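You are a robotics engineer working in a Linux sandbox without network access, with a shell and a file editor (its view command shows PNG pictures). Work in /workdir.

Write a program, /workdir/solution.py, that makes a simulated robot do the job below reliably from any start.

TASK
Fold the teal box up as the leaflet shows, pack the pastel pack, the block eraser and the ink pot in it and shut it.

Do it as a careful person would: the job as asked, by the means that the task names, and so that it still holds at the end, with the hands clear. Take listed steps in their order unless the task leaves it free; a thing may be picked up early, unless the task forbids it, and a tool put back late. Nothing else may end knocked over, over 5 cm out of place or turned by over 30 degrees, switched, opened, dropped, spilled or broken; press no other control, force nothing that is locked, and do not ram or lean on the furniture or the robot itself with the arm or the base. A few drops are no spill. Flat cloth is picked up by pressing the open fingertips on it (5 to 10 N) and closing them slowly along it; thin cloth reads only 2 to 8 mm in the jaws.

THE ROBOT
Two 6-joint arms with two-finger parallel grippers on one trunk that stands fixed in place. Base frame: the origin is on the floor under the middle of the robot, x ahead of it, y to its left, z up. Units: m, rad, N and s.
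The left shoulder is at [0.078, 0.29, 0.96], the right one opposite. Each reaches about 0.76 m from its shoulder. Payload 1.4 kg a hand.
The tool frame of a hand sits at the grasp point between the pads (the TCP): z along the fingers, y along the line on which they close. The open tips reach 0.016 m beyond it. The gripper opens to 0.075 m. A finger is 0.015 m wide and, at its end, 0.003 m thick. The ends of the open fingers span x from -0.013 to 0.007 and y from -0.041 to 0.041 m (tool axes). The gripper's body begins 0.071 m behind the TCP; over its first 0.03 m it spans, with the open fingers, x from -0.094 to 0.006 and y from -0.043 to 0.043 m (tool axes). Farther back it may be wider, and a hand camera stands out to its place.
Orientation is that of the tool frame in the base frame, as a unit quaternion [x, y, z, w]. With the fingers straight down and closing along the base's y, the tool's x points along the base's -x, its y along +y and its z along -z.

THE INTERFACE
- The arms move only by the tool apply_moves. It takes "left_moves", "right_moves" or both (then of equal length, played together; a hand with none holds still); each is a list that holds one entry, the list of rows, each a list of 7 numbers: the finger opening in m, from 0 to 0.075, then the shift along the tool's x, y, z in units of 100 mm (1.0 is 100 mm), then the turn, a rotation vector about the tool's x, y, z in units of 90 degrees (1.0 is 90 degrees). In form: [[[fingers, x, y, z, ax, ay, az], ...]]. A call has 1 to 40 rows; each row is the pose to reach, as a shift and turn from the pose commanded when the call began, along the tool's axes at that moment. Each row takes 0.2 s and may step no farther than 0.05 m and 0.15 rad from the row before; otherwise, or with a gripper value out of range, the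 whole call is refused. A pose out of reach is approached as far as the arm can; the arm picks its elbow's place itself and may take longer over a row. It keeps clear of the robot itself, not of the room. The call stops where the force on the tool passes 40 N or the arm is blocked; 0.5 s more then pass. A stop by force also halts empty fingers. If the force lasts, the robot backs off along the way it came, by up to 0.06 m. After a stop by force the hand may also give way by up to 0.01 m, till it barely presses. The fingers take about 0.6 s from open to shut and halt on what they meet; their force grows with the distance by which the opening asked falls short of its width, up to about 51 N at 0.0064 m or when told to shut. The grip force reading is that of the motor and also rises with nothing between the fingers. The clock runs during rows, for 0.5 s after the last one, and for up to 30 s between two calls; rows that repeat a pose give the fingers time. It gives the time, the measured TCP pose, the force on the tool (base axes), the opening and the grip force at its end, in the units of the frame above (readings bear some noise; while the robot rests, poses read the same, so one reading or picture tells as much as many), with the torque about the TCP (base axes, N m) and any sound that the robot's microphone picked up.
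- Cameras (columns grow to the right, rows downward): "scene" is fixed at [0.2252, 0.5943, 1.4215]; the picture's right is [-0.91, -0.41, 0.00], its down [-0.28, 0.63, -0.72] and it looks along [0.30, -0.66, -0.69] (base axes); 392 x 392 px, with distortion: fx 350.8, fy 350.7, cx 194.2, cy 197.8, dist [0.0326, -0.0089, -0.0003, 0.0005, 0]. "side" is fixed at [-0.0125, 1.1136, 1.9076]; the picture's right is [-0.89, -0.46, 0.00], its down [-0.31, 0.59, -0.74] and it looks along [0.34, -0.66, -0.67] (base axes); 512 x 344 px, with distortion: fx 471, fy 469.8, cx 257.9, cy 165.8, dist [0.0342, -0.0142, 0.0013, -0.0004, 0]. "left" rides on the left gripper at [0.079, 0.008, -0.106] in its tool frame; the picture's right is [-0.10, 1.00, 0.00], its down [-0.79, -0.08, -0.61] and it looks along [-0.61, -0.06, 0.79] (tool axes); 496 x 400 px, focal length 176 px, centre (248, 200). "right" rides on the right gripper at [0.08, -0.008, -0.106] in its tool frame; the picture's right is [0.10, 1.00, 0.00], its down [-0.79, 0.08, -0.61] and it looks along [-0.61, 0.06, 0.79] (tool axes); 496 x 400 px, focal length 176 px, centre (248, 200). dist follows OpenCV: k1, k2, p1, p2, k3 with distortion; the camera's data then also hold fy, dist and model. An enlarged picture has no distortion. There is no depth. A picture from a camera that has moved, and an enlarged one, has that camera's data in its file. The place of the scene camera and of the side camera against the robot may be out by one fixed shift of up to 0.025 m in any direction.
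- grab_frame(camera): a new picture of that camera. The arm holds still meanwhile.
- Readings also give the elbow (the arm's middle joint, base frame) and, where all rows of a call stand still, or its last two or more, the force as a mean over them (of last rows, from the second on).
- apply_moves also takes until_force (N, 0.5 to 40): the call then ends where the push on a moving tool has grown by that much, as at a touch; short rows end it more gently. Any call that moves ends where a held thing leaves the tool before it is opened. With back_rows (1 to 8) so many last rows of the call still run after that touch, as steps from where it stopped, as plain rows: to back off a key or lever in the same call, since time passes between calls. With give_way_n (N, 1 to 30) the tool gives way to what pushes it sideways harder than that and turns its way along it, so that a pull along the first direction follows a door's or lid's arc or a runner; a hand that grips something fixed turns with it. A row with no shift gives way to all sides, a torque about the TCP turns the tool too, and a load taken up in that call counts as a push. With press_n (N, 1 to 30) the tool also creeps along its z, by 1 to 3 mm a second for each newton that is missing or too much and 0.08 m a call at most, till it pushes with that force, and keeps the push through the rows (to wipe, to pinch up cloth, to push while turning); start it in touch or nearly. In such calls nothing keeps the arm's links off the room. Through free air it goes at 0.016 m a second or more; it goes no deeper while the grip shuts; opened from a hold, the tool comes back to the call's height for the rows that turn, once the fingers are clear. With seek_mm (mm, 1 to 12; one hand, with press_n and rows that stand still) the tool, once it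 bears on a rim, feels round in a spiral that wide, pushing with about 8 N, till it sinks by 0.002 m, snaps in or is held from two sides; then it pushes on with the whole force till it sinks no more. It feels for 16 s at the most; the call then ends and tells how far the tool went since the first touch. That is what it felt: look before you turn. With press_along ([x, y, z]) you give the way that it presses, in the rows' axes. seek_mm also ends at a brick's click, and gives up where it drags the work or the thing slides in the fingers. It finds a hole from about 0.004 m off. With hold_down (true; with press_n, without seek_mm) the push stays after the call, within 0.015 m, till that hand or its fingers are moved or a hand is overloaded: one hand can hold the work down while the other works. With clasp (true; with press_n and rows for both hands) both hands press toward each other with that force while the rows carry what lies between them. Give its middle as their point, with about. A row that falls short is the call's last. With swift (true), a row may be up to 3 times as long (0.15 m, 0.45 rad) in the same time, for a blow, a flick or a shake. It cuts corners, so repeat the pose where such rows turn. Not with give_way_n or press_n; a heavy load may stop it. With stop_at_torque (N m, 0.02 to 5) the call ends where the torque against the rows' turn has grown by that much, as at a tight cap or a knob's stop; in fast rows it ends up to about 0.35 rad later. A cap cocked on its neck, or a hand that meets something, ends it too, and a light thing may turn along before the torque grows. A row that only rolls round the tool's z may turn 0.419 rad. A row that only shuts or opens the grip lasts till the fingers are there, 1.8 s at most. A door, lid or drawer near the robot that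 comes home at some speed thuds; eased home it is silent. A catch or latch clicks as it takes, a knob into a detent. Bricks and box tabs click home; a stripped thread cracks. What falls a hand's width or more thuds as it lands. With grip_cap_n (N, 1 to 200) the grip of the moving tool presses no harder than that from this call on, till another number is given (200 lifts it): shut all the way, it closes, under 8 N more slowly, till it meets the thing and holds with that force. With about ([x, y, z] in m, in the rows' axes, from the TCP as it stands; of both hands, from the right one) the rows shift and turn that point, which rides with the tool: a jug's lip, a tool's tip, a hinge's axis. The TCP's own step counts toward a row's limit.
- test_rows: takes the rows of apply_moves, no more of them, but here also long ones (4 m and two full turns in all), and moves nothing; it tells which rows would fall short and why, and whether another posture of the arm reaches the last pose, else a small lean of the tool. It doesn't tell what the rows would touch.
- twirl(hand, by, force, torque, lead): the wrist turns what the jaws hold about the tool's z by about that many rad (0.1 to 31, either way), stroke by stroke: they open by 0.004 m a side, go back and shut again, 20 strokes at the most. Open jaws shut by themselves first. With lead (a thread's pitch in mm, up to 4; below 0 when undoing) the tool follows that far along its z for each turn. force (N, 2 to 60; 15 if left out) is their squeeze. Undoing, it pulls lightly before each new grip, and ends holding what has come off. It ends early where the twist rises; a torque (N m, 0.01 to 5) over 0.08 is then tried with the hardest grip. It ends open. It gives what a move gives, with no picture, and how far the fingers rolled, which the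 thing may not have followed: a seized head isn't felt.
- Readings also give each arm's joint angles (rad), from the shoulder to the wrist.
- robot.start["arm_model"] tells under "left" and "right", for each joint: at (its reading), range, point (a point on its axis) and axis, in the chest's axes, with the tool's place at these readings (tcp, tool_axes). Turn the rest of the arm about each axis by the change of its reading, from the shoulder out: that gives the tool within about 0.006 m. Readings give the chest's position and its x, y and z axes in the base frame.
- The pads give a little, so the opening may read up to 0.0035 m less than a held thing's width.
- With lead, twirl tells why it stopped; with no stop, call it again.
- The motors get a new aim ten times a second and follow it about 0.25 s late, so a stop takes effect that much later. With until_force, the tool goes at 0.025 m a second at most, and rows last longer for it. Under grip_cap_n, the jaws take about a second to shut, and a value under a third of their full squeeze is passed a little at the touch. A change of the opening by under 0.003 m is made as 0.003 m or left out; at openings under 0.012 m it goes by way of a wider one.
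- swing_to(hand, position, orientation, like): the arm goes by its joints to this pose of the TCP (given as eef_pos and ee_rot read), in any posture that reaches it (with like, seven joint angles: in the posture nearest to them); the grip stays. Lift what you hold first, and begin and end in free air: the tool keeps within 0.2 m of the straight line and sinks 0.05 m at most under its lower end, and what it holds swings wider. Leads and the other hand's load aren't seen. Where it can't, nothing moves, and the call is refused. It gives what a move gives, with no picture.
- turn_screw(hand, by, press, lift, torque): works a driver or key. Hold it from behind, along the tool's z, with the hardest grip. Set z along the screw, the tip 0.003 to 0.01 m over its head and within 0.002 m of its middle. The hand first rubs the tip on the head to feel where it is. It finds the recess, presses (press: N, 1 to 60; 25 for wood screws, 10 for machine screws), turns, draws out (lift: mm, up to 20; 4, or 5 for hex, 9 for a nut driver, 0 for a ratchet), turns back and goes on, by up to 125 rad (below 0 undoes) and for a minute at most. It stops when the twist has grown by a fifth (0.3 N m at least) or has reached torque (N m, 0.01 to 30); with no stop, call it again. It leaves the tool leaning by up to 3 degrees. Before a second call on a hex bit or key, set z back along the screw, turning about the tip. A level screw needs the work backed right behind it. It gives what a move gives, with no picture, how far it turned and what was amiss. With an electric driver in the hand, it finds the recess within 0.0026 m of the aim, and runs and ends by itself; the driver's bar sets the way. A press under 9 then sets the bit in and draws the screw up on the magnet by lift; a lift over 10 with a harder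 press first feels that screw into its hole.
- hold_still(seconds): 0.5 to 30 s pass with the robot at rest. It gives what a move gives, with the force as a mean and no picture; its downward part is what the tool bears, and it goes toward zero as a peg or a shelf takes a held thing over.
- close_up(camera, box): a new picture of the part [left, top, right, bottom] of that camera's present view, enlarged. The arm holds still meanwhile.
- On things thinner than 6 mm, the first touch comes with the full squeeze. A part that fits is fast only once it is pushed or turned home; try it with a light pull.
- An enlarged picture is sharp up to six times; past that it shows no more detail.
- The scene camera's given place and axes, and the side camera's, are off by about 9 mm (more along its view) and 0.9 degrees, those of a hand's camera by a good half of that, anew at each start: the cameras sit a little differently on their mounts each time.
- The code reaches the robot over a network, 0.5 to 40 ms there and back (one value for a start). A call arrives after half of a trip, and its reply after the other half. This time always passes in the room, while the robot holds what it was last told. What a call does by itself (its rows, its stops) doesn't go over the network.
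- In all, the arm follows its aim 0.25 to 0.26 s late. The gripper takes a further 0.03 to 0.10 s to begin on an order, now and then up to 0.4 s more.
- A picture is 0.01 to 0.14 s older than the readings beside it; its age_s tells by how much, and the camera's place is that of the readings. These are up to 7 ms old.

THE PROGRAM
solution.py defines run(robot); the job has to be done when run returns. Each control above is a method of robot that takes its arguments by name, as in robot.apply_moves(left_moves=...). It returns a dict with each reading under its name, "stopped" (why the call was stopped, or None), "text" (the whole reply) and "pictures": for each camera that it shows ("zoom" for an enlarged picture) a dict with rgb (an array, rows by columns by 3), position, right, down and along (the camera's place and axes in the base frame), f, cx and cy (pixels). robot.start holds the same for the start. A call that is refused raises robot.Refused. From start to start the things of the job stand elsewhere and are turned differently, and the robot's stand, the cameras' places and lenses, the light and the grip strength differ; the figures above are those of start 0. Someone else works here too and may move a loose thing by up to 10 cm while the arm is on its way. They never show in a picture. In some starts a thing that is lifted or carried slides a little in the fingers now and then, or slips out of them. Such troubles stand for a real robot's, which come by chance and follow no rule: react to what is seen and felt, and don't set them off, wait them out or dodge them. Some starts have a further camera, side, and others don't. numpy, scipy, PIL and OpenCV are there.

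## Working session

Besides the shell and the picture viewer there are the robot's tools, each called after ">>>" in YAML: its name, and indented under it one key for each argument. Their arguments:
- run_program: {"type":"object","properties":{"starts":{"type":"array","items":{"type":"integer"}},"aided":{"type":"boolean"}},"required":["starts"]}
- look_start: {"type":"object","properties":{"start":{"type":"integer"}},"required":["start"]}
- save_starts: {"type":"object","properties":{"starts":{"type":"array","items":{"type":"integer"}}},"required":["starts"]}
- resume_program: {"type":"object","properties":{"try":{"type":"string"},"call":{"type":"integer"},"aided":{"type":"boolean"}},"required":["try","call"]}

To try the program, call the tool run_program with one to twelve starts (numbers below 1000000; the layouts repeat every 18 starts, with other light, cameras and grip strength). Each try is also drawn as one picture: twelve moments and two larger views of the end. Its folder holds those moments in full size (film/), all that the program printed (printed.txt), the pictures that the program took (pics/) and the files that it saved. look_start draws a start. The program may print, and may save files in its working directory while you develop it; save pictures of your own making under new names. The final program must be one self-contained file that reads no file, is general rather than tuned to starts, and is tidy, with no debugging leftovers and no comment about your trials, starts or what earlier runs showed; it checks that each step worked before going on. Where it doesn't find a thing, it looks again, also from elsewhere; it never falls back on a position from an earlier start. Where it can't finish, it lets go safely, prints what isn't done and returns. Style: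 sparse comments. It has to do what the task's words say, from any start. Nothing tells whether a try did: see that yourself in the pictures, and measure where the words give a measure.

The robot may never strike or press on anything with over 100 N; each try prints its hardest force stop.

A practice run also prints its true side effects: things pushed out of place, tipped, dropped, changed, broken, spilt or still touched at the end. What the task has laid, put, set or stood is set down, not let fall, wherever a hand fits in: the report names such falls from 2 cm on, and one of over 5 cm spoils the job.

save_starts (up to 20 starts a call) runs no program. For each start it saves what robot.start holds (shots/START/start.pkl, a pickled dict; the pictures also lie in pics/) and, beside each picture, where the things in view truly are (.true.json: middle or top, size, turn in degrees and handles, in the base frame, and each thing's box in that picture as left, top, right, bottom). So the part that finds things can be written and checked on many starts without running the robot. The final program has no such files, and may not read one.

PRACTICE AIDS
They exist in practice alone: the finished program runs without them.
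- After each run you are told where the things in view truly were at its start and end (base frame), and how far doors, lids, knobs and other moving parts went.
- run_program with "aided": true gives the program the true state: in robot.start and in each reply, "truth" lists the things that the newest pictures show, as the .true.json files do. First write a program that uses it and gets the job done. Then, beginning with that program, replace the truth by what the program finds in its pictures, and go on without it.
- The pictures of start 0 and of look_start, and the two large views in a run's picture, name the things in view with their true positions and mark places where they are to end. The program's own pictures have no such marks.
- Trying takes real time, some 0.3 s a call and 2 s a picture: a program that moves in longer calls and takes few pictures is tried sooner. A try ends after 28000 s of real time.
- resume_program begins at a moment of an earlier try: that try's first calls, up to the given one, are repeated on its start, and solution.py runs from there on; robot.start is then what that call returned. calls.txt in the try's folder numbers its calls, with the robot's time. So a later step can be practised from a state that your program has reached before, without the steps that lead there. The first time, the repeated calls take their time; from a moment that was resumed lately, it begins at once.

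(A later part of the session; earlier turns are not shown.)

```bash
cd /workdir && cat src/a_math.py src/b_model.py
```

```text
"""Folds the teal mailer box, packs three things in it and shuts it.

Most places are given in the box's frame: origin under the middle of its floor,
U toward the lid, V to the left, UP upward. Lengths are in m, angles in degrees.
"""
import itertools
import re

import cv2
import numpy as np
from scipy.ndimage import map_coordinates
from scipy.spatial.transform import Rotation

U, V, UP = np.eye(3)
ZERO = np.zeros(3)
DOWN = np.diag([-1.0, 1.0, -1.0])


class Trouble(Exception):
    """A step can't go on as planned."""


def vec(*values):
    return np.array(values, float)


def norm(x):
    return np.linalg.norm(x, axis=-1)


def turn(axis, degrees):
    (x, y, z), t = axis, np.radians(degrees)
    k = np.array([[0, -z, y], [z, 0, -x], [-y, x, 0]])
    return np.eye(3) + np.sin(t) * k + (1 - np.cos(t)) * k @ k


def rotvec(R):
    return Rotation.from_matrix(R).as_rotvec()


def slerp(A, B, t):
    return A @ Rotation.from_rotvec(rotvec(A.T @ B) * t).as_matrix()


def frame(R, p):
    T = np.eye(4)
    T[:3, :3], T[:3, 3] = R, p
    return T


def apply(T, points):
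    return points @ T[:3, :3].T + T[:3, 3]


def bearing(x, y):
    return np.degrees(np.arctan2(y, x))


def wrap(degrees, period=360):
    return (degrees + period / 2) % period - period / 2


# ---------------------------------------------------------------- the blank

HALF = 0.0015
SIDES = {1: 'left ', -1: 'right '}
SLOT = np.array([(-60, 37.5), (-55.3, 37.5), (-55.3, 74.5), (-60, 74.5)]) / 1e3


def cut_pattern():
    """Each panel's parent, hinge (point and axis) and outline on the flat blank, in mm."""
    panels = {}
    for name, parent, u0, v0, u1, v1 in [
            ('floor', None, -64, 101.5, 64, 101.5), ('front', 'floor', -64, 102.5, -107.3, 102.5),
            ('top', 'front', -107.3, 98.5, -113.7, 98.5), ('inner', 'top', -113.7, 98, -153.8, 98),
            ('back', 'floor', 64, 101.5, 107.3, 101.5), ('lid', 'back', 107.3, 97, 225, 97),
            ('flap', 'lid', 225, 91, 257, 80.5)]:
        panels[name] = parent, (u0, 0), -np.sign(u0) * V, [(u0, v0), (u1, v1), (u1, -v1), (u0, -v0)]
    for s, n in SIDES.items():
        for name, parent, (u, v), axis, outline in [
                ('side', 'floor', (0, 101.5), s * U, [(-60.5, 101.5), (-60.5, 145), (60.5, 145), (60.5, 101.5)]),
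                ('front ear', n + 'side', (-60.5, 124), V,
                 [(-60.5, 105), (-115, 105), (-115, 133), (-95, 143), (-60.5, 143)]),
                ('back ear', n + 'side', (60.5, 124), -V,
                 [(60.5, 105), (60.5, 143), (90, 143), (108.5, 133), (108.5, 105)]),
                ('tab', 'inner', (-153.8, 56), V, [(-153.8, 39), (-156.8, 41), (-156.8, 72), (-153.8, 74)]),
                ('wing', 'lid', (170, 97), s * U,
                 [(110.7, 97), (114, 105.5), (121, 114.3), (133, 123.7), (149, 131.5), (201, 131.5), (215, 97)])]:
            panels[n + name] = parent, (u, s * v), axis, [(a, s * b) for a, b in outline]
    return panels


def inside(points, polygon):
    edge = np.roll(polygon, -1, 0) - polygon
    normal = np.c_[-edge[:, 1], edge[:, 0]]
    return (points @ normal.T >= (normal * polygon).sum(1)).all(-1)


def anticlockwise(polygon):
    (x, y), (nx, ny) = polygon.T, np.roll(polygon, -1, 0).T
    return polygon if (x * ny - y * nx).sum() > 0 else polygon[::-1]


class Blank:
    """The jointed model of the box and the edges of it that a camera sees."""

    def __init__(self):
        panels = cut_pattern()
        self.names = list(panels)
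        self.parent = {k: p[0] for k, p in panels.items()}
        self.pivot = {k: vec(*p[1], 0) / 1e3 for k, p in panels.items()}
        self.axis = {k: p[2] for k, p in panels.items()}
        self.polygon = {k: anticlockwise(np.array(p[3]) / 1e3) for k, p in panels.items()}
        slots = [('floor', anticlockwise(SLOT * [1, s])[::-1]) for s in SIDES]
        samples = []
        for name, polygon in list(self.polygon.items()) + slots:
            joined = [self.polygon[k] for k in self.names if self.parent[k] == name or self.parent[name] == k]
            for a, b in zip(polygon, np.roll(polygon, -1, 0)):
                count, along = max(1, int(norm(b - a) / 0.004)), (b - a) / norm(b - a)
                for p in a + np.outer((np.arange(count) + 0.5) / count, b - a):
                    crease = any(inside(p + 2e-4 * vec(along[1], -along[0]), other) for other in joined)
                    samples += [[*p, 0, *along, 0, self.names.index(name), face] for face in ([0] if crease else SIDES)]
        samples = np.array(samples)
        self.point, self.along = samples[:, :3], samples[:, 3:6]
        self.owner, self.face = samples[:, 6].astype(int), samples[:, 7]

    def frames(self, angles):
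        out = {'floor': frame(np.eye(3), HALF * UP)}
        for name in self.names[1:]:
            R, pivot = turn(self.axis[name], angles.get(name, 0)), self.pivot[name]
            out[name] = out[self.parent[name]] @ frame(R, pivot - R @ pivot)
        return out

    def stack(self, angles):
        return np.array(list(self.frames(angles).values()))

    def branch(self, names):
        """Which panels move with these hinges."""
        moved = set(names)
        for name in self.names:
            if self.parent[name] in moved:
                moved.add(name)
        return np.array([name in moved for name in self.names])

    def cloud(self, angles):
        T = self.stack(angles)[self.owner]
        return np.einsum('nij,nj->ni', T[:, :3, :3], self.point) + T[:, :3, 3]

    def surface(self, angles):
        grid = np.array(list(itertools.product(np.arange(-0.15, 0.26, 0.0202), np.arange(-0.14, 0.145, 0.02), [0])))
        return np.vstack([apply(T, grid[inside(grid[:, :2], self.polygon[k])]) for k, T in self.frames(angles).items()])

    def depth(self, frames, rays, skip):
        depth = np.full(len(rays), np.inf)
        for i, (T, polygon) in enumerate(zip(frames, self.polygon.values())):
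            R, t = T[:3, :3], T[:3, 3]
            normal = R[:, 2] * -np.sign(R[:, 2] @ t)
            k = (t @ normal + HALF) / np.minimum(rays @ normal, -1e-9)
            hit = inside((rays * k[:, None] - t) @ R[:, :2], polygon) & (k > 0) & (skip != i)
            depth[hit] = np.minimum(depth[hit], k[hit])
        return depth

    def outline(self, T, angles, focal):
        """Where teal ends in a view: panel, place on it, place before the camera, outward direction."""
        frames = T @ self.stack(angles)
        R = frames[self.owner, :3, :3]
        P = np.einsum('nij,nj->ni', R, self.point) + frames[self.owner, :3, 3]
        along, normal = np.einsum('nij,nj->ni', R, self.along), R[:, :, 2]
        out, distance = np.cross(along, normal), norm(P)
        ray, pixel = P / distance[:, None], distance[:, None] / focal
        facing, cut = -(normal * ray).sum(1), self.face != 0
        own = np.where(cut, facing * self.face, abs(facing)) > 0.08
        bare = cut & (-(out * ray).sum(1) * 2 * HALF > 0.7 * pixel[:, 0])
        normal = normal * self.face[:, None]
        across = np.cross(along, ray)
        across *= (np.sign((across * np.where(bare[:, None], -normal, out)).sum(1)) / (norm(across) + 1e-9))[:, None]
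        shift = HALF * np.where(cut[:, None], normal, across)
        P = P + shift
        inner, outer = ((self.depth(frames, P + k * pixel * across, self.owner) - 1) * distance for k in (-1.5, 2))
        bare &= outer > 0.002
        keep = (P[:, 2] > 0.02) & np.where(own, (inner > -0.001) & (bare | np.isinf(outer)),
                                           bare & (inner > 0.002) & np.isfinite(inner))
        local = self.point[keep] + np.einsum('nji,nj->ni', R[keep], shift[keep])
        return self.owner[keep], local, P[keep], across[keep]


class View:
    """A picture with its lens."""

    def __init__(self, picture):
        self.rgb, self.focal = picture['rgb'], picture['f']
        self.centre = vec(picture['cx'], picture['cy']) - 0.5
        self.scale = vec(self.focal, picture.get('fy', self.focal))
        self.bend = picture.get('dist', [0, 0])
        axes = np.array([picture['right'], picture['down'], picture['along']]).T
        self.pose = frame(Rotation.from_matrix(axes).as_matrix(), picture['position'])
        self.smooth = cv2.GaussianBlur(self.rgb.astype('f4'), (0, 0), 0.6)
        self.grey = self.smooth.mean(2)
        self.tint = self.smooth[..., 1:].mean(2) - self.smooth[..., 0]
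        self.teal = self.tint / (self.grey + 20)
        card = self.teal > 0.3
        level, hue = np.median([self.grey[card], self.teal[card]], 1) if card.sum() > 50 else (100, 0.5)
        self.teal += 0.5 * (0.5 - hue)
        dull = ((abs(self.teal) < 0.17) | (self.grey < 0.36 * level) & (self.teal < 0.3)).astype('u1')
        self.blocked = cv2.dilate(cv2.morphologyEx(dull, cv2.MORPH_OPEN, np.ones((5, 5))), np.ones((5, 5))) > 0

    def pixel(self, P):
        x = P[..., :2] / np.maximum(P[..., 2:], 1e-3)
        r2 = np.minimum((x * x).sum(-1, keepdims=True), 1)
        return x * (1 + self.bend[0] * r2 + self.bend[1] * r2 * r2) * self.scale + self.centre

    def edges(self, P, across, reach):
        """Seeks the nearest end of teal across each point, within reach pixels."""
        at = self.pixel(P)
        way = self.pixel(P + 1e-4 * across) - at
        way /= norm(way)[:, None] + 1e-12
        size = np.array(self.teal.shape[::-1])
        col, row = np.clip(np.round(at).astype(int), 0, size - 1).T
        usable = (at > 3).all(1) & (at < size - 4).all(1) & ~self.blocked[row, col]
        steps = np.arange(-reach - 2, reach + 2.1, 0.5)
        lines = (at[:, None] + steps[None, :, None] * way[:, None]).transpose(2, 0, 1)[::-1]
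        teal, tint = (map_coordinates(a, lines, order=1, mode='nearest') for a in (self.teal, self.tint))
        drop = tint[:, 3:-5] - tint[:, 5:-3]
        good = (teal[:, :-8] > 0.25) & (teal[:, 1:-7] - teal[:, 7:-1] > 0.25)
        good &= map_coordinates(self.blocked, lines[:, :, 4:-4], order=0, mode='nearest') == 0
        good[:, 1:-1] &= (drop[:, 1:-1] >= drop[:, :-2]) & (drop[:, 1:-1] > drop[:, 2:])
        good[:, [0, -1]] = False
        i, j = np.arange(len(at)), np.argmin(np.where(good, abs(steps[4:-4]), 1e3), 1).clip(1, drop.shape[1] - 2)
        a, b, c = drop[i, j - 1], drop[i, j], drop[i, j + 1]
        off = steps[4:-4][j] + 0.25 * np.clip((c - a) / np.maximum(2 * b - a - c, 1e-6), -1, 1)
        return at, way, off, usable, usable & good[i, j]

    def fingertip(self, guess, reach=22, zoom=4):
        grey = cv2.GaussianBlur(self.rgb.astype('f4').max(2), (0, 0), 0.5)
        patch = cv2.getRectSubPix(grey, (2 * reach, 2 * reach), tuple(map(float, guess)))
        patch = cv2.resize(patch, None, fx=zoom, fy=zoom, interpolation=cv2.INTER_CUBIC)
        band = reach * zoom // 2
        dark, light = np.percentile(patch[-band:], 12), np.median(patch[:band])
        count, label = cv2.connectedComponents((patch < dark + min(0.5 * (light - dark), 45)).astype('u1'))
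        rooted = np.bincount(label[-1], minlength=count)
        rooted[0] = 0
        rows, cols = np.nonzero(label == rooted.argmax())
        if light < 1.35 * dark + 10 or rooted.max() == 0 or rows.min() < 2:
            return None
        end = rows < rows.min() + 0.16 * band
        return guess + vec(cols[end].mean() + 0.5, rows.min()) / zoom - reach
```

```bash
cd /workdir && cat src/c_arm.py
```

```text
# ---------------------------------------------------------------- the arms

JOINTS = [0, 1, 3, 4, 5, 6]
STIFFNESS = vec(80, 80, 80, 10, 10, 10)
FRICTION = vec(3.5, 20, 11, 14, 12, 10) / 1e3
JOLT = vec(8, 12, 18, 25, 25, 20) / 1e3
TIP = 0.016
HULL = np.array([p for box in (([-0.094, 0.006], [-0.05, 0.05], [-0.071, -0.11]), ([-0.08, -0.008], [-0.036, 0.036], [-0.16, -0.22]),
                               ([0.06, 0.1], [-0.022, 0.022], [-0.09, -0.13])) for p in itertools.product(*box)])
EASE = dict(push=ZERO, twist=ZERO, bias=np.zeros(6))


def backed(pose, depth=0.035):
    p, R = pose
    return p - depth * R[:, 2], R


def trail(poses, **options):
    return [dict(p=p, R=R, **options) for p, R in poses]


class Chain:
    """One arm's kinematics."""

    def __init__(self, model, chest):
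        self.rest, self.limits, self.point, self.axis = (
            np.array(model[key])[JOINTS] for key in ('at', 'range', 'point', 'axis'))
        self.point += chest
        self.axis /= norm(self.axis)[:, None]
        self.tcp = np.array(model['tcp']) + chest
        self.tool = Rotation.from_matrix(np.array(model['tool_axes']).T).as_matrix()

    def forward(self, q):
        """The TCP's place, axes and Jacobian."""
        R, t, points, axes = np.eye(3), ZERO, [], []
        for point, axis, angle in zip(self.point, self.axis, np.degrees(q - self.rest)):
            points.append(R @ point + t)
            axes.append(R @ axis)
            R = R @ turn(axis, angle)
            t = points[-1] - R @ point
        p = R @ self.tcp + t
        return p, R @ self.tool, np.c_[np.cross(axes, p - points), axes].T

    def inverse(self, p, R, q, margin):
        weight = vec(1, 1, 1, 0.2, 0.2, 0.2)
        for _ in range(25):
            at, axes, J = self.forward(q)
            miss = np.r_[p - at, rotvec(R @ axes.T)] * weight
            if norm(miss) < 2e-5:
                break
            J = J * weight[:, None]
            step = J.T @ np.linalg.solve(J @ J.T + 1e-4 * np.eye(6), miss)
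            q, before = np.clip(q + step * min(1, 0.6 / abs(step).max()), *(self.limits + [margin, -margin]).T), q
            if abs(q - before).max() < 1e-5:
                break
        return q if norm(miss) < 1e-3 else None


class Hand:
    """One arm. Its soft joints are led by the load and the friction they have to overcome."""

    def __init__(self, cell, name, start):
        self.cell, self.name, self.side = cell, name, 1 if name == 'left' else -1
        self.chain = Chain(start['arm_model'][name], np.array(start['chest position']))
        self.read(start)
        self.finger, self.gap, self.grip, self.adrift = 0, self.opening, None, True
        self.resume()
        self.mount = np.linalg.inv(self.sent) @ View(start['pictures'][name]).pose
        self.looked_from = np.zeros(9)

    def read(self, reply):
        R = Rotation.from_quat(reply[self.name + '_ee_rot']).as_matrix()
        self.tool = frame(R, reply[self.name + '_eef_pos'])
        self.q = np.array(reply[self.name + '_joint angles'])[JOINTS]
        exact = self.chain.inverse(self.tool[:3, 3], R, self.q, -0.1)
        self.q = self.q if exact is None else exact
        self.opening = reply[self.name + '_opening']

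    def resume(self):
        """Starts afresh from where the hand is."""
        self.sent, self.told, self.aim = self.tool, self.q, self.q
        self.way, self.bias, self.push, self.twist = np.zeros(6), np.zeros(6), ZERO, ZERO

    def point(self, gap):
        """The working point: between the fingertips, or the inner face of one."""
        return vec(0, self.finger * gap / 2, TIP)

    def place(self, q, gap):
        p, R, J = self.chain.forward(q + self.cell.offset(self))
        T = np.linalg.inv(self.cell.box())
        lever = R @ self.point(gap)
        J = np.r_[T[:3, :3] @ (J[:3] + np.cross(J[3:].T, lever).T), T[:3, :3] @ J[3:]]
        return apply(T, p + lever), T[:3, :3] @ R, J

    @property
    def at(self):
        return self.place(self.q, self.opening)[0]

    @property
    def goal(self):
        return self.place(self.aim, self.gap)[:2]

    def solve(self, p, R, gap=0, near=None, margin=0.04):
        box, offset = self.cell.box(), self.cell.offset(self)
        p, R = apply(box, p - R @ self.point(gap)), box[:3, :3] @ R
        if near is None:
            near = self.chain.rest.copy()
            near[5] = 0
            here, axes, J = self.chain.forward(near)
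            shoulder = self.chain.point[0]
            swing = bearing(*(p - shoulder)[:2]) - bearing(*(here - shoulder)[:2])
            near[0] += np.radians(swing) * J[5, 0]
            near[5] = np.radians(wrap(bearing(*R[:2, 1]) - bearing(*axes[:2, 1]) - swing)) * J[5, 5]
        q = self.chain.inverse(p, R, near + offset, margin)
        return None if q is None else q - offset

    def lead(self, q, gap, bias, push, twist):
        load = self.place(q, gap)[2].T @ np.r_[push, twist] / STIFFNESS
        return np.clip(q + self.way * FRICTION + bias + load, *(self.chain.limits + [0.02, -0.02]).T)

    def rows_for(self, stop):
        p, R = self.goal
        to, axes = self.place(stop['q'], self.gap)[:2] if 'q' in stop else (stop.get('p', p), stop.get('R', R))
        return int(np.ceil(max(stop.get('rows', 1), norm(to - p) / stop.get('pace', 0.04),
                               norm(rotvec(R.T @ axes)) / 0.135, abs(stop.get('gap', self.gap) - self.gap) / 0.026,
                               norm(stop.get('push', self.push) - self.push) / 4)))

    def expand(self, stop, count):
        """Joint commands that lead to a stop: p and R or q, gap, grip, push and twist."""
        (p, R), first, commands = self.goal, self.aim, []
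        self.grip = stop.get('grip', self.grip)
        for t in np.arange(1, count + 1) / count:
            gap, *load = (old + t * (stop.get(key, old) - old) for key, old in (
                ('gap', self.gap), ('bias', self.bias), ('push', self.push), ('twist', self.twist)))
            if 'q' in stop:
                q = first + t * (stop['q'] - first)
            else:
                q = self.solve(p + t * (stop.get('p', p) - p), slerp(R, stop.get('R', R), t), gap, self.aim)
            if q is None:
                raise Trouble(f'the {self.name} hand does not reach')
            self.way, self.aim = np.clip(self.way + (q - self.aim) / 0.003, -1, 1), q
            commands.append(np.r_[self.lead(q, gap, *load), gap if self.grip is None else self.grip])
        self.gap, (self.bias, self.push, self.twist) = gap, load
        return commands

    def strides(self, commands):
        """How many rows each command needs."""
        poses = [self.chain.forward(c[:6]) for c in [self.told] + commands]
        return [int(max(norm(b[0] - a[0]) / 0.048, norm(rotvec(a[1].T @ b[1])) / 0.144)) + 1
                for a, b in zip(poses, poses[1:])]

    def rows(self, commands):
        back, rows = np.linalg.inv(self.sent), []
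        for command in commands:
            p, R, _ = self.chain.forward(command[:6])
            self.sent, self.told = frame(R, p), command[:6]
            T = back @ self.sent
            rows.append([float(np.clip(command[6], 0, 0.075)), *(T[:3, 3] * 10).tolist(),
                         *(rotvec(T[:3, :3]) * 2 / np.pi).tolist()])
        return [rows]

    def go(self, *stops, **options):
        return self.cell.play({self: stops}, **options)

    def reaches(self, poses, gap=0, margin=0.1):
        """Whether the hand can come down to the first pose and go on through the others."""
        q = None
        for i, (p, R) in enumerate(poses):
            q = self.solve(p, R, gap, q, margin)
            if q is None or not self.clear(q) or i == 0 and self.above(p, R, gap, q, margin)[1] is None:
                return False
        return True

    def hull(self, q):
        p, R, _ = self.chain.forward(q + self.cell.offset(self))
        return p + HULL @ R.T

    def clear(self, q):
        """Whether the hand's body keeps off the table and the robot's trunk."""
        p, R, _ = self.chain.forward(q)
        x, _, z = (p + HULL @ R.T).T
        return (self.hull(q)[:, 2] > self.cell.state[2] + 0.015).all() and ((x > 0.18) | (z > 0.875)).all()

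    def above(self, p, R, gap, near, margin=0.04):
        """The lowest way out of a pose that clears the box."""
        rise = max(0, self.cell.height() + 0.03 - p[2])
        home = apply(np.linalg.inv(self.cell.box()), self.chain.point[0]) - p
        for share in 0, 0.3, 0.6, 1:
            up = p + rise * (UP + share * home * [1, 1, 0] / norm(home[:2]))
            q = self.solve(up, R, gap, near, margin)
            if q is not None:
                break
        return up, q

    def leave(self):
        """Stops that take the load off and lift the hand clear."""
        stops = [EASE] if norm(self.push) + norm(self.twist) + norm(self.bias) else []
        up, q = self.above(*self.goal, self.gap, self.aim, 0)
        return stops + [dict(p=up)] * int(q is None or norm(q - self.aim) > 0.005)

    def route(self, p, R, gap, finger=0):
        self.finger = finger
        q = self.solve(p, R, gap)
        q = None if q is None else self.above(p, R, gap, q)[1]
        if q is None:
            raise Trouble(f'the {self.name} hand does not reach')
        return self.leave() + [dict(q=q, gap=gap, grip=None), dict(p=p, R=R, pace=0.03)]

    def overhead(self, x, y):
        """The joint angles for a place high over the table, in the base frame."""
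        back = np.linalg.inv(self.cell.box())
        return self.solve(apply(back, vec(x, y, 0.98)), back[:3, :3] @ DOWN)

    def parked(self):
        return self.overhead(0.28, self.side * 0.4)

    def park(self):
        if norm(self.aim - self.parked()) > 0.3:
            self.go(*self.leave(), dict(q=self.parked(), grip=None))

    def settle(self, within=0.003):
        """Works the hand onto its goal in free air."""
        for _ in range(3):
            p, _, J = self.place(self.aim, self.opening)
            miss = self.aim - self.q
            log('  settle', self.name[0], '%.1f' % (norm(self.at - p) * 1e3), mm(miss), ints(self.way)) if D.verbose else 0  #D
            if norm(self.at - p) < within and abs(miss).max() < 0.04:
                return
            off = abs(miss) * np.maximum(norm(J[:3].T), 0.05) > within / 3
            self.bias = self.bias + 0.6 * miss * (off & (miss * self.way > 0))
            self.way = np.where(off, np.sign(miss), self.way)
            self.go(dict(q=self.aim))

    def catch_up(self, free=None, gain=0.8):
        """Leans harder on the joints that trail; along the direction free, the goal gives way instead."""
        if free is not None:
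            p, R = self.goal
            q = self.solve(p + free * ((self.at - p) @ free), R, self.gap, self.aim)
            self.aim = self.aim if q is None else q
        return np.clip(self.bias + gain * (self.aim - self.q), -2.5 * JOLT, 2.5 * JOLT)

    def feel(self):
        """The push that the working point exerts, from how far the joints are held back."""
        J = self.place(self.q, self.opening)[2]
        strain = (self.told - self.q - self.way * FRICTION) / JOLT
        return np.linalg.lstsq((J[:3] / STIFFNESS / JOLT).T, strain, rcond=None)[0]
```

```bash
cd /workdir && cat src/d_cell.py
```

```text
# ---------------------------------------------------------------- the work cell

LASTING = np.radians(vec(1.5, 2.5, 2.5, 3, 3, 3))
LOCAL = np.radians(vec(0.3, 0.5, 0.6, 1, 0.8, 0.8))


class Cell:
    """Both arms and the box, with a running estimate of the box's place and of the arms' reading errors."""

    def __init__(self, robot):
        self.robot, self.blank = robot, Blank()
        self.angles, self.leeway, self.unsure = {}, {}, {}
        # State: box x, y, z, yaw; then each arm's lasting and local joint errors.
        self.state = np.r_[0.4, 0.1, 0.74, 0, np.zeros(24)]
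        self.doubt = np.diag(np.r_[0.05, 0.05, 0.005, 0.1, LASTING, LOCAL, LASTING, LOCAL] ** 2)
        self.hands = {s: Hand(self, name.strip(), robot.start) for s, name in SIDES.items()}

    def call(self, control, **arguments):
        reply = getattr(self.robot, control)(**arguments)
        for hand in self.hands.values():
            if hand.name + '_eef_pos' in reply:
                hand.read(reply)
        note(self, control, reply)  #D
        return reply

    def box(self, state=None):
        state = self.state if state is None else state
        return frame(turn(UP, np.degrees(state[3])), state[:3])

    def errors(self, hand):
        first = 4 if hand.side > 0 else 16
        return np.arange(first, first + 6), np.arange(first + 6, first + 12)

    def offset(self, hand):
        return self.state[np.array(self.errors(hand))].sum(0)

    def unsettle(self, distance, degrees):
        """The box may have moved by about this much."""
        self.doubt[[0, 1, 3], [0, 1, 3]] += vec(distance, distance, np.radians(degrees)) ** 2

    def anchor(self, hand, q):
        """Swings a hand to these joint angles, which also makes the commanded pose known."""
        p, R, _ = hand.chain.forward(q)
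        self.call('swing_to', hand=hand.name, position=p.tolist(),
                  orientation=Rotation.from_matrix(R).as_quat().tolist(), like=np.insert(q, 2, 0).tolist())
        hand.resume()
        hand.sent, hand.told, hand.adrift = frame(R, p), q, False

    def height(self):
        return max(self.blank.cloud(self.angles)[:, 2].max(), 0.06)

    def play(self, ways, **options):
        """Leads the hands through their stops, together."""
        before = {hand: dict(vars(hand)) for hand in ways}
        commands = {hand: [] for hand in ways}
        try:
            for stops in itertools.zip_longest(*ways.values(), fillvalue={}):
                count = max(hand.rows_for(stop) for hand, stop in zip(ways, stops))
                for hand, stop in zip(ways, stops):
                    commands[hand] += hand.expand(stop, count)
        except Trouble:
            for hand in ways:
                vars(hand).update(before[hand])
            raise
        while any(commands.values()):
            splits = np.max([hand.strides(commands[hand]) for hand in ways], 0)
            for hand, c in commands.items():
                commands[hand] = [np.r_[(a + (b - a) * (i + 1) / n)[:6], b[6]]
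                                  for a, b, n in zip([np.r_[hand.told, 0]] + c, c, splits) for i in range(n)]
            moves = {hand.name + '_moves': hand.rows(commands[hand][:40]) for hand in ways}
            reply, done = self.call('apply_moves', **moves, **options), 40
            slip = re.search(r'stopped in row (\d+).*held thing left', reply['text'])
            if slip:
                done = int(slip[1]) - 1
                for hand in ways:
                    hand.sent, hand.told = hand.tool, hand.q
            elif reply['stopped'] or 'out of reach' in reply['text']:
                for hand in ways:
                    hand.resume()
                    hand.adrift = not reply['stopped']
                raise Trouble('a move was cut short')
            commands = {hand: c[done:] for hand, c in commands.items()}
        return reply

    def picture(self, camera):
        return View(self.call('grab_frame', camera=camera)['pictures'][camera])

    def camera(self, hand, x=None):
        """From the box's frame to the hand camera's; x holds a box place and joint errors."""
        x = np.r_[self.state[:4], self.offset(hand)] if x is None else x
        p, R, _ = hand.chain.forward(hand.q + x[4:10])
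        return np.linalg.inv(frame(R, p) @ hand.mount) @ self.box(x)

    def calibrate(self, hand, view):
        """Shifts the camera's mount so that the open fingertips lie where they show."""
        tips = np.array([[0.006, s * 0.0396, TIP] for s in SIDES])

        def shown(shift):
            return view.pixel(apply(np.linalg.inv(hand.mount), tips - shift)).ravel()

        seen, shift = [view.fingertip(guess) for guess in shown(ZERO).reshape(2, 2)], ZERO
        if any(tip is None for tip in seen):
            return False
        for _ in range(3):
            J = np.array([shown(shift + d) - shown(shift) for d in np.eye(3) * 1e-4]).T / 1e-4
            shift = shift + np.linalg.lstsq(J, np.ravel(seen) - shown(shift), rcond=None)[0]
        if norm(shift) > 0.02:
            return False
        hand.mount = frame(np.eye(3), shift) @ hand.mount
        return True

    def match(self, hand, view, x, doubt, angles, free, reaches, hidden=()):
        """Fits box place, joint errors (x) and the free hinges (name: doubt) to the edges in a view."""
        start = np.r_[self.state[:4], self.offset(hand), [angles.get(k, 0) for k in free]]
        x, skip = np.r_[x, start[10:]], self.blank.branch(hidden)
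        prior = np.diag(np.r_[np.zeros(10), [d ** -2.0 for d in free.values()]])
        prior[:10, :10] = np.linalg.inv(doubt)
        probes = np.diag(np.r_[np.full(10, 1e-5), np.full(len(free), 1e-2)])

        def model(x):
            return self.camera(hand, x), {**angles, **dict(zip(free, x[10:]))}

        def misses(x):
            T, folds = model(x)
            P = np.einsum('nij,nj->ni', (T @ self.blank.stack(folds))[owner, :3], local)
            return ((view.pixel(P) - goal) * way).sum(1)

        for reach in reaches:
            owner, local, P, across = self.blank.outline(*model(x), view.focal)
            at, way, off, usable, found = view.edges(P, across, reach)
            usable, found = usable & ~skip[owner], found & ~skip[owner]
            owner, local, way = owner[found], np.c_[local[found], np.ones(found.sum())], way[found]
            goal, blur = at[found] + off[found, None] * way, max(0.7, reach / 4)
            for _ in range(3):
                miss = misses(x)
                J = np.array([(misses(x + d) - miss) / d.sum() for d in probes]).T
                weight = 0.3 / (blur * (1 + (miss / blur) ** 2)) ** 2
                information = J.T @ (J * weight[:, None]) + prior
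                x = x - np.linalg.solve(information, J.T @ (weight * miss) + prior @ (x - start))
        hits = int((abs(misses(x)) < 1.5).sum())
        return dict(x=x[:10], angles=model(x)[1], doubt=np.linalg.inv(information), free=list(free), hits=hits,
                    share=hits / max(usable.sum(), 1))

    def agreement(self, hand, view, x, angles):
        _, _, P, across = self.blank.outline(self.camera(hand, x), angles, view.focal)
        _, _, off, usable, found = view.edges(P, across, 3)
        return (found * np.exp(-(off / 2) ** 2) - 0.35 * usable).sum()

    def fit(self, hand, view, wide=False):
        """The best reading of a view, with the unsure hinges anywhere between their bounds."""
        lasting, local = self.errors(hand)
        posture = np.r_[hand.q * [1, 1, 1, 1, 1, 0.5], hand.push / 15]
        kept = np.exp(-0.02 - norm(posture - hand.looked_from) / 0.8)
        self.state[local] *= kept
        self.doubt[local] *= kept
        self.doubt[:, local] *= kept
        self.doubt[local, local] += (1 - kept ** 2) * LOCAL ** 2
        hand.looked_from = posture
        pick = np.eye(28)[np.r_[0:4, lasting]] + np.r_[np.zeros((4, 28)), np.eye(28)[local]]
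        doubt, ranges = pick @ self.doubt @ pick.T, self.unsure
        angles = {**self.angles, **{k: np.clip(self.angles.get(k, 0), *r) for k, r in ranges.items()}}
        folded = {k: d for k, d in self.leeway.items() if k not in ranges}
        best = self.match(hand, view, pick @ self.state, doubt, angles, folded, (12, 8, 5, 3), ranges)
        step, yaws = (0.025, (0, 0.12, -0.12, 0.25, -0.25)) if wide else (0.01, (0,))
        for yaw, way in itertools.product(yaws, (ZERO, U, -U, V, -V)):
            if best['share'] > 0.85 and best['hits'] > 100:
                break
            x = pick @ self.state + np.r_[step * way, yaw, np.zeros(6)]
            other = self.match(hand, view, x, doubt, angles, folded, (24, 14, 8, 5, 3), ranges)
            best = max(best, other, key=lambda f: f['hits'])
        for name, (low, high) in list(ranges.items()) * min(len(ranges), 2):
            best['angles'][name] = max(np.linspace(low, high, int((high - low) / 3) + 2), key=lambda a: (
                self.agreement(hand, view, best['x'], {**best['angles'], name: a})))
        if ranges:
            best = self.match(hand, view, best['x'], doubt, best['angles'],
                              {**folded, **dict.fromkeys(ranges, 8)}, (5, 3, 3))
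        return dict(best, pick=pick, before=doubt)

    def accept(self, fit):
        pick, before = fit['pick'], fit['before']
        gain = self.doubt @ pick.T @ np.linalg.inv(before)
        self.state = self.state + gain @ (fit['x'] - pick @ self.state)
        self.doubt = self.doubt - gain @ (before - fit['doubt'][:10, :10]) @ gain.T
        self.doubt = (self.doubt + self.doubt.T) / 2
        self.angles, self.unsure = fit['angles'], {}
        self.leeway.update(zip(fit['free'], np.hypot(np.diag(fit['doubt'])[10:] ** 0.5, 1.5).clip(2, 8)))

    def expect(self, name, angle, low, high):
        """A hinge is about to move; the next look reads it anew."""
        self.angles[name], self.unsure[name] = angle, (low, high)

    def look(self, hand):
        view = self.picture(hand.name)
        seen(self, hand, view)  #D
        fit = self.fit(hand, view)
        if fit['share'] < 0.7:
            doubt = self.doubt.copy()
            self.unsettle(0.03, 10)
            moved = self.fit(hand, view, wide=True)
            fit, self.doubt = (moved, self.doubt) if moved['hits'] > 1.15 * fit['hits'] else (fit, doubt)
        report(self, hand, view, fit)  #D
        if fit['hits'] < 40 or fit['share'] < 0.6:
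            raise Trouble('the box is not seen where it should be')
        self.accept(fit)
        return view

    def search(self, hand, view):
        """Seeks the box all over the table."""
        T = self.camera(hand) @ np.linalg.inv(self.box())
        votes = np.pad(np.where(view.teal > 0.3, 1, -1) * ~view.blocked, 1)
        places = np.array(list(itertools.product(np.arange(0.2, 0.65, 0.015), np.arange(-0.2, 0.4, 0.015), [self.state[2]])))
        points, guesses = self.blank.surface(self.angles), []
        for yaw in range(-180, 180, 6):
            at = view.pixel(apply(T, places)[:, None] + points @ (T[:3, :3] @ turn(UP, yaw)).T)
            col, row = np.clip(at + 1.5, 0, np.array(votes.shape[::-1]) - 1).astype(int).T
            score = votes[row, col].sum(0)
            guesses.append((score.max(), *places[score.argmax(), :2], yaw))
        best, fits, before = max(guesses), [], self.state[:4].copy()
        self.unsettle(0.05, 8)
        for _, x, y, yaw in best, max(g for g in guesses if abs(wrap(g[3] - best[3])) > 120):
            self.state[[0, 1, 3]] = x, y, np.radians(yaw)
            fits.append((self.fit(hand, view), self.state[:4].copy()))
        fit, place = max(fits, key=lambda f: f[0]['hits'])
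        good = fit['hits'] > 90 and fit['share'] > 0.65
        self.state[:4] = place if good else before
        if good:
            self.accept(fit)
        report(self, hand, view, fit)  #D
        return good
```

```bash
cd /workdir && cat src/e_job.py
```

```text
# ---------------------------------------------------------------- the job


def first(plans):
    for plan in plans:
        return plan
    raise Trouble('no hand reaches')


class Job(Cell):

    def begin(self):
        views = {hand: View(self.robot.start['pictures'][hand.name]) for hand in self.hands.values()}
        for hand, view in views.items():
            self.calibrate(hand, view)
        left, right = views
        if not self.search(left, views[left]):
            raise Trouble('the blank was not found')
        self.accept(self.fit(right, views[right]))
        for hand in views:
            self.anchor(hand, hand.parked())

    def let_go(self):
        for hand in sorted(self.hands.values(), key=lambda hand: norm(hand.push)):
            if hand.adrift:
                self.anchor(hand, hand.q)
            if norm(hand.aim - hand.parked()) > 0.3:
                self.withdraw(hand, max(hand.opening, 0.012), 0.03)
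                hand.park()

    def survey(self):
        """Finds the box anew from high above."""
        self.let_go()
        for s, x, y in (1, 0.3, 0.15), (-1, 0.32, -0.05), (1, 0.4, 0.2):
            hand = self.hands[s]
            hand.go(dict(q=hand.overhead(x, y), gap=0.075))
            found = self.search(hand, self.picture(hand.name))
            hand.park()
            if found:
                return
        raise Trouble('the box was not found')

    def achieve(self, what, done, step, tries=6):
        """Repeats a step until the box shows that it worked."""
        for _ in range(tries):
            if done():
                return
            try:
                step()
            except Trouble as trouble:
                say('!! %s: %s' % (what, trouble))  #D
                self.survey()
        if not done():
            raise Trouble(what + ' failed')

    def angle(self, name):
        return self.angles.get(name, 0)

    @property
    def ahead(self):
        """1 where the lid points away from the robot, else -1."""
        return 1 if np.cos(self.state[3]) > 0 else -1

    def facing(self, pitch=0, yaw=0):
        """Fingers down and square to the box, then rolled by yaw and tipped away from the robot by pitch."""
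        return turn(V, -pitch * self.ahead) @ turn(UP, yaw + 90 * (1 - self.ahead)) @ DOWN

    def hold(self, hand, spot, away, push):
        """Presses the box down at a spot with shut fingertips, leaning out of the other hand's way."""
        if norm(hand.push - push) < 1 and norm(hand.at - spot) < 0.015:
            return
        self.hands[-hand.side].park()
        hand.finger = 0
        options = (turn(np.cross(UP, away), 22) @ self.facing(pitch) for pitch in range(0, 50, 5))
        R = first(R for R in options if hand.reaches([(spot + 0.025 * UP, R), (spot, R)], margin=0.2))
        hand.go(*hand.route(spot + 0.025 * UP, R, 0))
        hand.settle(0.003)
        self.look(hand)
        hand.go(dict(p=spot, R=R, pace=0.012), dict(push=push * UP), dict(push=push))
        say('hold', hand)  #D

    def swing(self, hand, R, pivot, axis, out, course, thrust=0):
        """Leads a fingertip round a hinge through (angle, radius, force); with thrust it bears on a panel's edge."""
        def polar(p):
            arm = p - pivot
            return wrap(bearing(arm @ out, arm @ np.cross(axis, out)) - 90) + 90, norm(np.cross(arm, axis))

        edge = polar(hand.at)[1]
        for i, (to, radius, force) in enumerate(course):
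            for _ in range(4):
                bias = hand.catch_up(turn(axis, polar(hand.at)[0]) @ out if thrust else None)
                (start, inner), before, stops = polar(hand.goal[0]), hand.push, []
                count = int(abs(to - start) / 4) + 1
                for t in np.arange(1, count + 1) / count:
                    e = turn(axis, start + t * (to - start)) @ out
                    push = force * np.cross(axis, e) - thrust * e
                    stops.append(dict(p=pivot + e * (edge if thrust else inner + t * (radius - inner)), R=R,
                                      bias=bias, push=push if i and not thrust else before + t * (push - before)))
                hand.go(*stops)
                angle, r = polar(hand.at)
                say('swing %.0f: %.0f r%.0f' % (to, angle, r * 1e3), hand) if D.verbose else 0  #D
                if thrust and (abs(r - edge) > 0.005 or angle > to + 20):
                    return
                if angle > to - (2 if i == len(course) - 1 and not thrust else 7):
                    break

    def fold_side(self, s):
        """Lifts a flat side by its edge; once it stands off the table, gets under it and bends it well over."""
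        name, out, axis = SIDES[s] + 'side', s * V, s * U
        worker, holder = self.hands[s * self.ahead], self.hands[-s * self.ahead]
        pivot, now = vec(0, s * 0.1015, HALF), self.angle(name)
        self.hold(holder, vec(0, -s * 0.04, 2 * HALF), -out, 5 * out - 22 * UP)
        worker.finger = worker.side
        places = [pivot + vec(0, s * v, w) for v, w in ((0.06, 0), (0.06, 0.06), (-0.03, 0.02), (0, 0.06))]
        options = (turn(axis, -10 if now < 7 else -20) @ self.facing(pitch) for pitch in range(0, 50, 5))
        R = first(R for R in options if worker.reaches([(p, R) for p in places], 0.04, 0.2))
        if now < 7:
            edge = pivot + 0.0435 * out - HALF * UP
            worker.go(*worker.route(edge + 0.01 * out + 0.02 * UP, R, 0.04, worker.side))
            worker.settle()
            self.look(worker)
            self.expect(name, 12, 0, 70)
            worker.go(dict(p=edge + 0.008 * out, R=R, pace=0.01), dict(push=-5 * UP, rows=2),
                      dict(p=edge - 0.004 * out, pace=0.004), dict(push=-5 * UP - 11 * out, rows=3),
                      dict(push=-11 * out))
            self.swing(worker, R, pivot, axis, out, [(10, 0, 3.5), (22, 0, 5), (34, 0, 4), (44, 0, 4)], 11)
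            worker.go(dict(push=ZERO), dict(EASE, p=pivot + 0.05 * out + 0.055 * UP, pace=0.01))
        else:
            start = max(0, now - 35)
            self.expect(name, 79, 0, 100)
            worker.go(*worker.route(pivot + 0.06 * out + 0.04 * UP, R, 0.04, worker.side),
                      dict(p=pivot + turn(axis, start) @ out * 0.056, push=-2 * UP * (start == 0), pace=0.015),
                      dict(p=pivot + turn(axis, start) @ out * 0.036, pace=0.006), dict(push=-2.5 * out))
            course = [(35, 0.034, 2), (75, 0.032, 2.5), (110, 0.032, 2.5), (125, 0.032, 2.5), (131, 0.032, 2.5)]
            self.swing(worker, R, pivot, axis, out, [c for c in course if c[0] > start + 15])
            self.call('hold_still', seconds=12)
            worker.go(EASE, dict(p=pivot + 0.02 * out + 0.055 * UP, pace=0.01))
        self.look(holder)

    def grasp(self, name, spot, along, flip, tilt, angles):
        """The pose of fingertips that reach along a panel to a spot on it, one on each face."""
        T = self.blank.frames({**self.angles, **angles})[name]
        y, z = flip * T[:3, 2], T[:3, :3] @ along
        return apply(T, spot), np.c_[np.cross(y, z), y, z] @ turn(V, tilt)

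    def straddle(self, hand, pose, gap, depth=0.035):
        """Brings the open fingers over a panel's edge. pose() gives their place from the newest estimate."""
        hand.go(*hand.route(*backed(pose(), depth), gap))
        hand.settle()
        self.look(hand)
        hand.go(*trail([backed(pose(), depth), pose()], pace=0.012))
        hand.settle()

    def withdraw(self, hand, gap=0.025, depth=0.04):
        hand.go(dict(EASE, gap=gap, grip=None, rows=3), dict(p=backed(hand.goal, depth)[0], pace=0.015))

    def shift(self, s, x, y, yaw):
        """Takes the box by a raised side and slides it to a place in the base frame."""
        name, hand = SIDES[s] + 'side', self.hands[s * self.ahead]

        def pose(flip, tilt):
            return self.grasp(name, vec(0, s * 0.127, 0), -s * V, flip, tilt, {})

        def moved(p, R):
            T = np.linalg.inv(self.box()) @ self.box(vec(x, y, self.state[2], np.radians(yaw)))
            return apply(T, p) + 0.002 * UP, T[:3, :3] @ R

        hand.finger = 0
        way = first((flip, tilt) for tilt in (0, -12, -24, -36) for flip in SIDES if hand.reaches(
            [backed(pose(flip, tilt)), pose(flip, tilt), moved(*pose(flip, tilt))], margin=0.15))
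        self.hands[-hand.side].park()
        self.straddle(hand, lambda: pose(*way), 0.03)
        hand.go(dict(gap=0.003, grip=0, rows=3))
        p, R, _ = hand.place(hand.q, 0)
        hand.go(*trail([moved(p, R)], pace=0.015))
        hand.settle()
        T = self.box() @ frame(*hand.place(hand.q, 0)[1::-1]) @ np.linalg.inv(frame(R, p))
        self.state[[0, 1, 3]] = *T[:2, 3], np.radians(bearing(*T[:2, 0]))
        self.unsettle(0.005, 2)
        self.expect(name, self.angle(name), 60, 100)
        self.withdraw(hand)
        self.look(hand)

    def fold_ear(self, s, e):
        """One stroke: takes an ear loosely between the fingers and rolls it in."""
        side, name = SIDES[s] + 'side', SIDES[s] + ('front ear' if e < 0 else 'back ear')
        worker, now = self.hands[s * self.ahead], self.angle(name)
        self.hold(self.hands[-s * self.ahead], vec(-0.01, -s * 0.045, 2 * HALF), -s * V, -20 * UP)
        worker.finger = 0

        def pose(angle, slope, flip, tilt):
            depth = 0.126 - 0.004 * (angle - now) / 150
            spot = vec(e * (0.09 if flip * s * e < 0 else 0.097), s * depth, 0)
            return self.grasp(name, spot, -s * V, flip, tilt, {side: slope, name: angle})

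        def start(course, way):
            return pose(now, self.angles[side], *way[1:])[0], pose(course[0], *way)[1]

        def plans():
            for last, tilt in itertools.product((150, 125, 100, 75, 55), (0, -12, 12)):
                for lead, flip in itertools.product((0, 20, 40), SIDES):
                    course, way = np.linspace(now + lead, last, 7), (80, flip, tilt)
                    poses = [backed(start(course, way)), start(course, way)] + [pose(a, *way) for a in course]
                    if last > now * 1.8 + 15 and worker.reaches(poses, margin=0.14):
                        yield course, way

        course, way = first(plans())
        log('plan', name, ints(course[[0, -1]]), way)  #D
        self.straddle(worker, lambda: start(course, way), 0.036)
        self.expect(name, 0.57 * course[-1], 0, 120)
        self.expect(side, 79, 60, 95)
        self.unsettle(0.003, 2)
        worker.go(*trail([pose(course[0], *way)], gap=0.0045, rows=5), *trail((pose(a, *way) for a in course[1:]), pace=0.008))
        say('rolled', worker)  #D
        self.call('hold_still', seconds=8 if course[-1] > 140 else 1)
        back = np.linspace(course[-1], max(course[0], self.angles[name]), 4)[1:]
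        worker.go(*trail((pose(a, *way) for a in back), pace=0.01))
        self.withdraw(worker, 0.02)
        self.look(worker)

    def rock(self, e):
        """Breaks the front (-1) or back (1) crease: tips the box by a side so that the table bends it."""
        name, hinge = 'front' if e < 0 else 'back', vec(e * 0.064, 0, 0)

        def pose(s, tilt, angle=0, slide=0):
            p, R = self.grasp(SIDES[s] + 'side', vec(-0.012, s * 0.121, 0), -s * V, -s, tilt, {})
            tip = turn(V, e * angle)
            return hinge + tip @ (p - hinge) + (slide * U + 0.003 * UP) * angle / 60, tip @ R

        def plans():
            leans = (8, 0) if e < 0 else (-30, -36)
            for last, slide, s, tilt in itertools.product((62, 54, 46), (0, 0.03, 0.06, 0.09), SIDES, leans):
                hand, course = self.hands[s], np.linspace(0, last, 6)
                hand.finger = 0
                if hand.reaches([backed(pose(s, tilt))] + [pose(s, tilt, a, -e * slide) for a in course], margin=0.14):
                    yield hand, (s, tilt), course, -e * slide

        hand, way, course, slide = first(plans())
        log('plan rock', way, course[-1], slide)  #D
        self.hands[-hand.side].park()
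        self.straddle(hand, lambda: pose(*way), 0.03)
        hand.go(dict(gap=0.003, grip=0, rows=3))
        stops = trail((pose(*way, a, slide) for a in course), pace=0.01)
        self.expect(name, 0.45 * course[-1], 0, 60)
        self.unsettle(0.005, 2)
        hand.go(*stops[1:])
        say('rocked', hand)  #D
        self.call('hold_still', seconds=5)
        hand.go(*stops[-2::-1])
        self.withdraw(hand)
        self.look(hand)

    def clamp(self):
        """Holds the box by its right side, which then stands upright as a stop for the front wall."""
        hand, push = self.hands[-1], 2.5 * V - 15 * UP

        def pose(tilt):
            return self.grasp('right side', vec(0.012, -0.121, 0), V, 1, tilt, {'right side': 90})

        if norm(hand.push - push) > 1:
            hand.finger = 0
            tilt = first(t for t in (0, -10, -20) if hand.reaches([backed(pose(t)), pose(t)], margin=0.14))
            self.hands[1].park()
            self.straddle(hand, lambda: pose(tilt), 0.045)
            hand.go(dict(gap=0.003, grip=0, rows=4), dict(push=push))
            self.angles['right side'] = 90
            self.unsettle(0.003, 1)
            say('clamp', hand)  #D

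    @staticmethod
    def front_edge(angle):
        return vec(-0.066, 0.06, -0.011) + 0.09 * turn(V, angle) @ -U

    def push_front(self, finger, gap, last):
        """Gets one finger of the left hand in front of the raised wall's edge and pushes it up."""
        hand, R = self.hands[1], self.facing(0, -90)
        self.clamp()
        hand.go(*hand.route(self.front_edge(self.angle('front')) - 0.014 * U + 0.025 * UP, R, gap, finger))
        hand.settle()
        self.look(hand)
        now = self.angle('front') + self.angle('top') / 2
        self.expect('front', 52, 0, 105)
        hand.go(dict(p=self.front_edge(now) - 0.014 * U, R=R, pace=0.012),
                *(dict(p=self.front_edge(a), pace=0.008) for a in np.linspace(now, last, 7)))
        say('up', hand)  #D
        return hand

    def raise_front(self):
        hand = self.push_front(-1, 0.06, 95)
        self.call('hold_still', seconds=5)
        hand.go(dict(p=self.front_edge(60), pace=0.01), dict(p=self.front_edge(60) + 0.03 * UP, pace=0.01))
        self.look(hand)

    def roll_front(self):
        """Rolls the inner wall over the ears with the far finger and pinches it home."""
        hand = self.push_front(1, 0, 90)
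        for name in 'front', 'top', 'inner':
            self.expect(name, 90, 0, 110)

        def rolled(angle):
            p = vec(-0.064 + angle * 7e-5, 0.06, 0.0448) + turn(V, angle) @ vec(-0.003, 0, 0.032)
            return dict(p=p, gap=np.clip(p[0] + 0.076, 0, 0.05), pace=0.006)

        for course in (15, 30, 45), (60, 75, 90):
            hand.go(*map(rolled, course))
            say('roll %d' % course[-1], hand)  #D
        for w in 0.033, 0.018:
            hand.go(dict(p=vec(-0.029, 0.06, w), gap=0.048, pace=0.005))
            say('down', hand)  #D
        for _ in range(2):
            if hand.at[2] > 0.026:
                hand.go(dict(bias=hand.catch_up()))
                say('more', hand)  #D
        if hand.at[2] > 0.034:
            raise Trouble('the inner wall does not go down')
        for u, w, gap in (-0.04, 0.013, 0.03), (-0.056, 0.012, 0.0094):
            hand.go(dict(EASE, p=vec(u, 0.06, w), gap=gap, pace=0.004))
            say('pinch', hand)  #D
        for grip in 0.006, 0:
            hand.go(dict(grip=grip, rows=3))
            say('grip', hand)  #D
        hand.finger = 0
        self.withdraw(hand, 0.03, 0.05)
        self.look(hand)

    def fold_sides(self):
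        for s, n in SIDES.items():
            self.achieve(f'folding up the {n}side', lambda: self.angle(n + 'side') > 72, lambda: self.fold_side(s), 8)

    def fold_ears(self):
        for s, (e, ear) in itertools.product((-1, 1), ((1, 'back ear'), (-1, 'front ear'))):
            name = SIDES[s] + ear
            self.achieve(f'folding in the {name}', lambda: self.angle(name) > 76, lambda: self.fold_ear(s, e))
```

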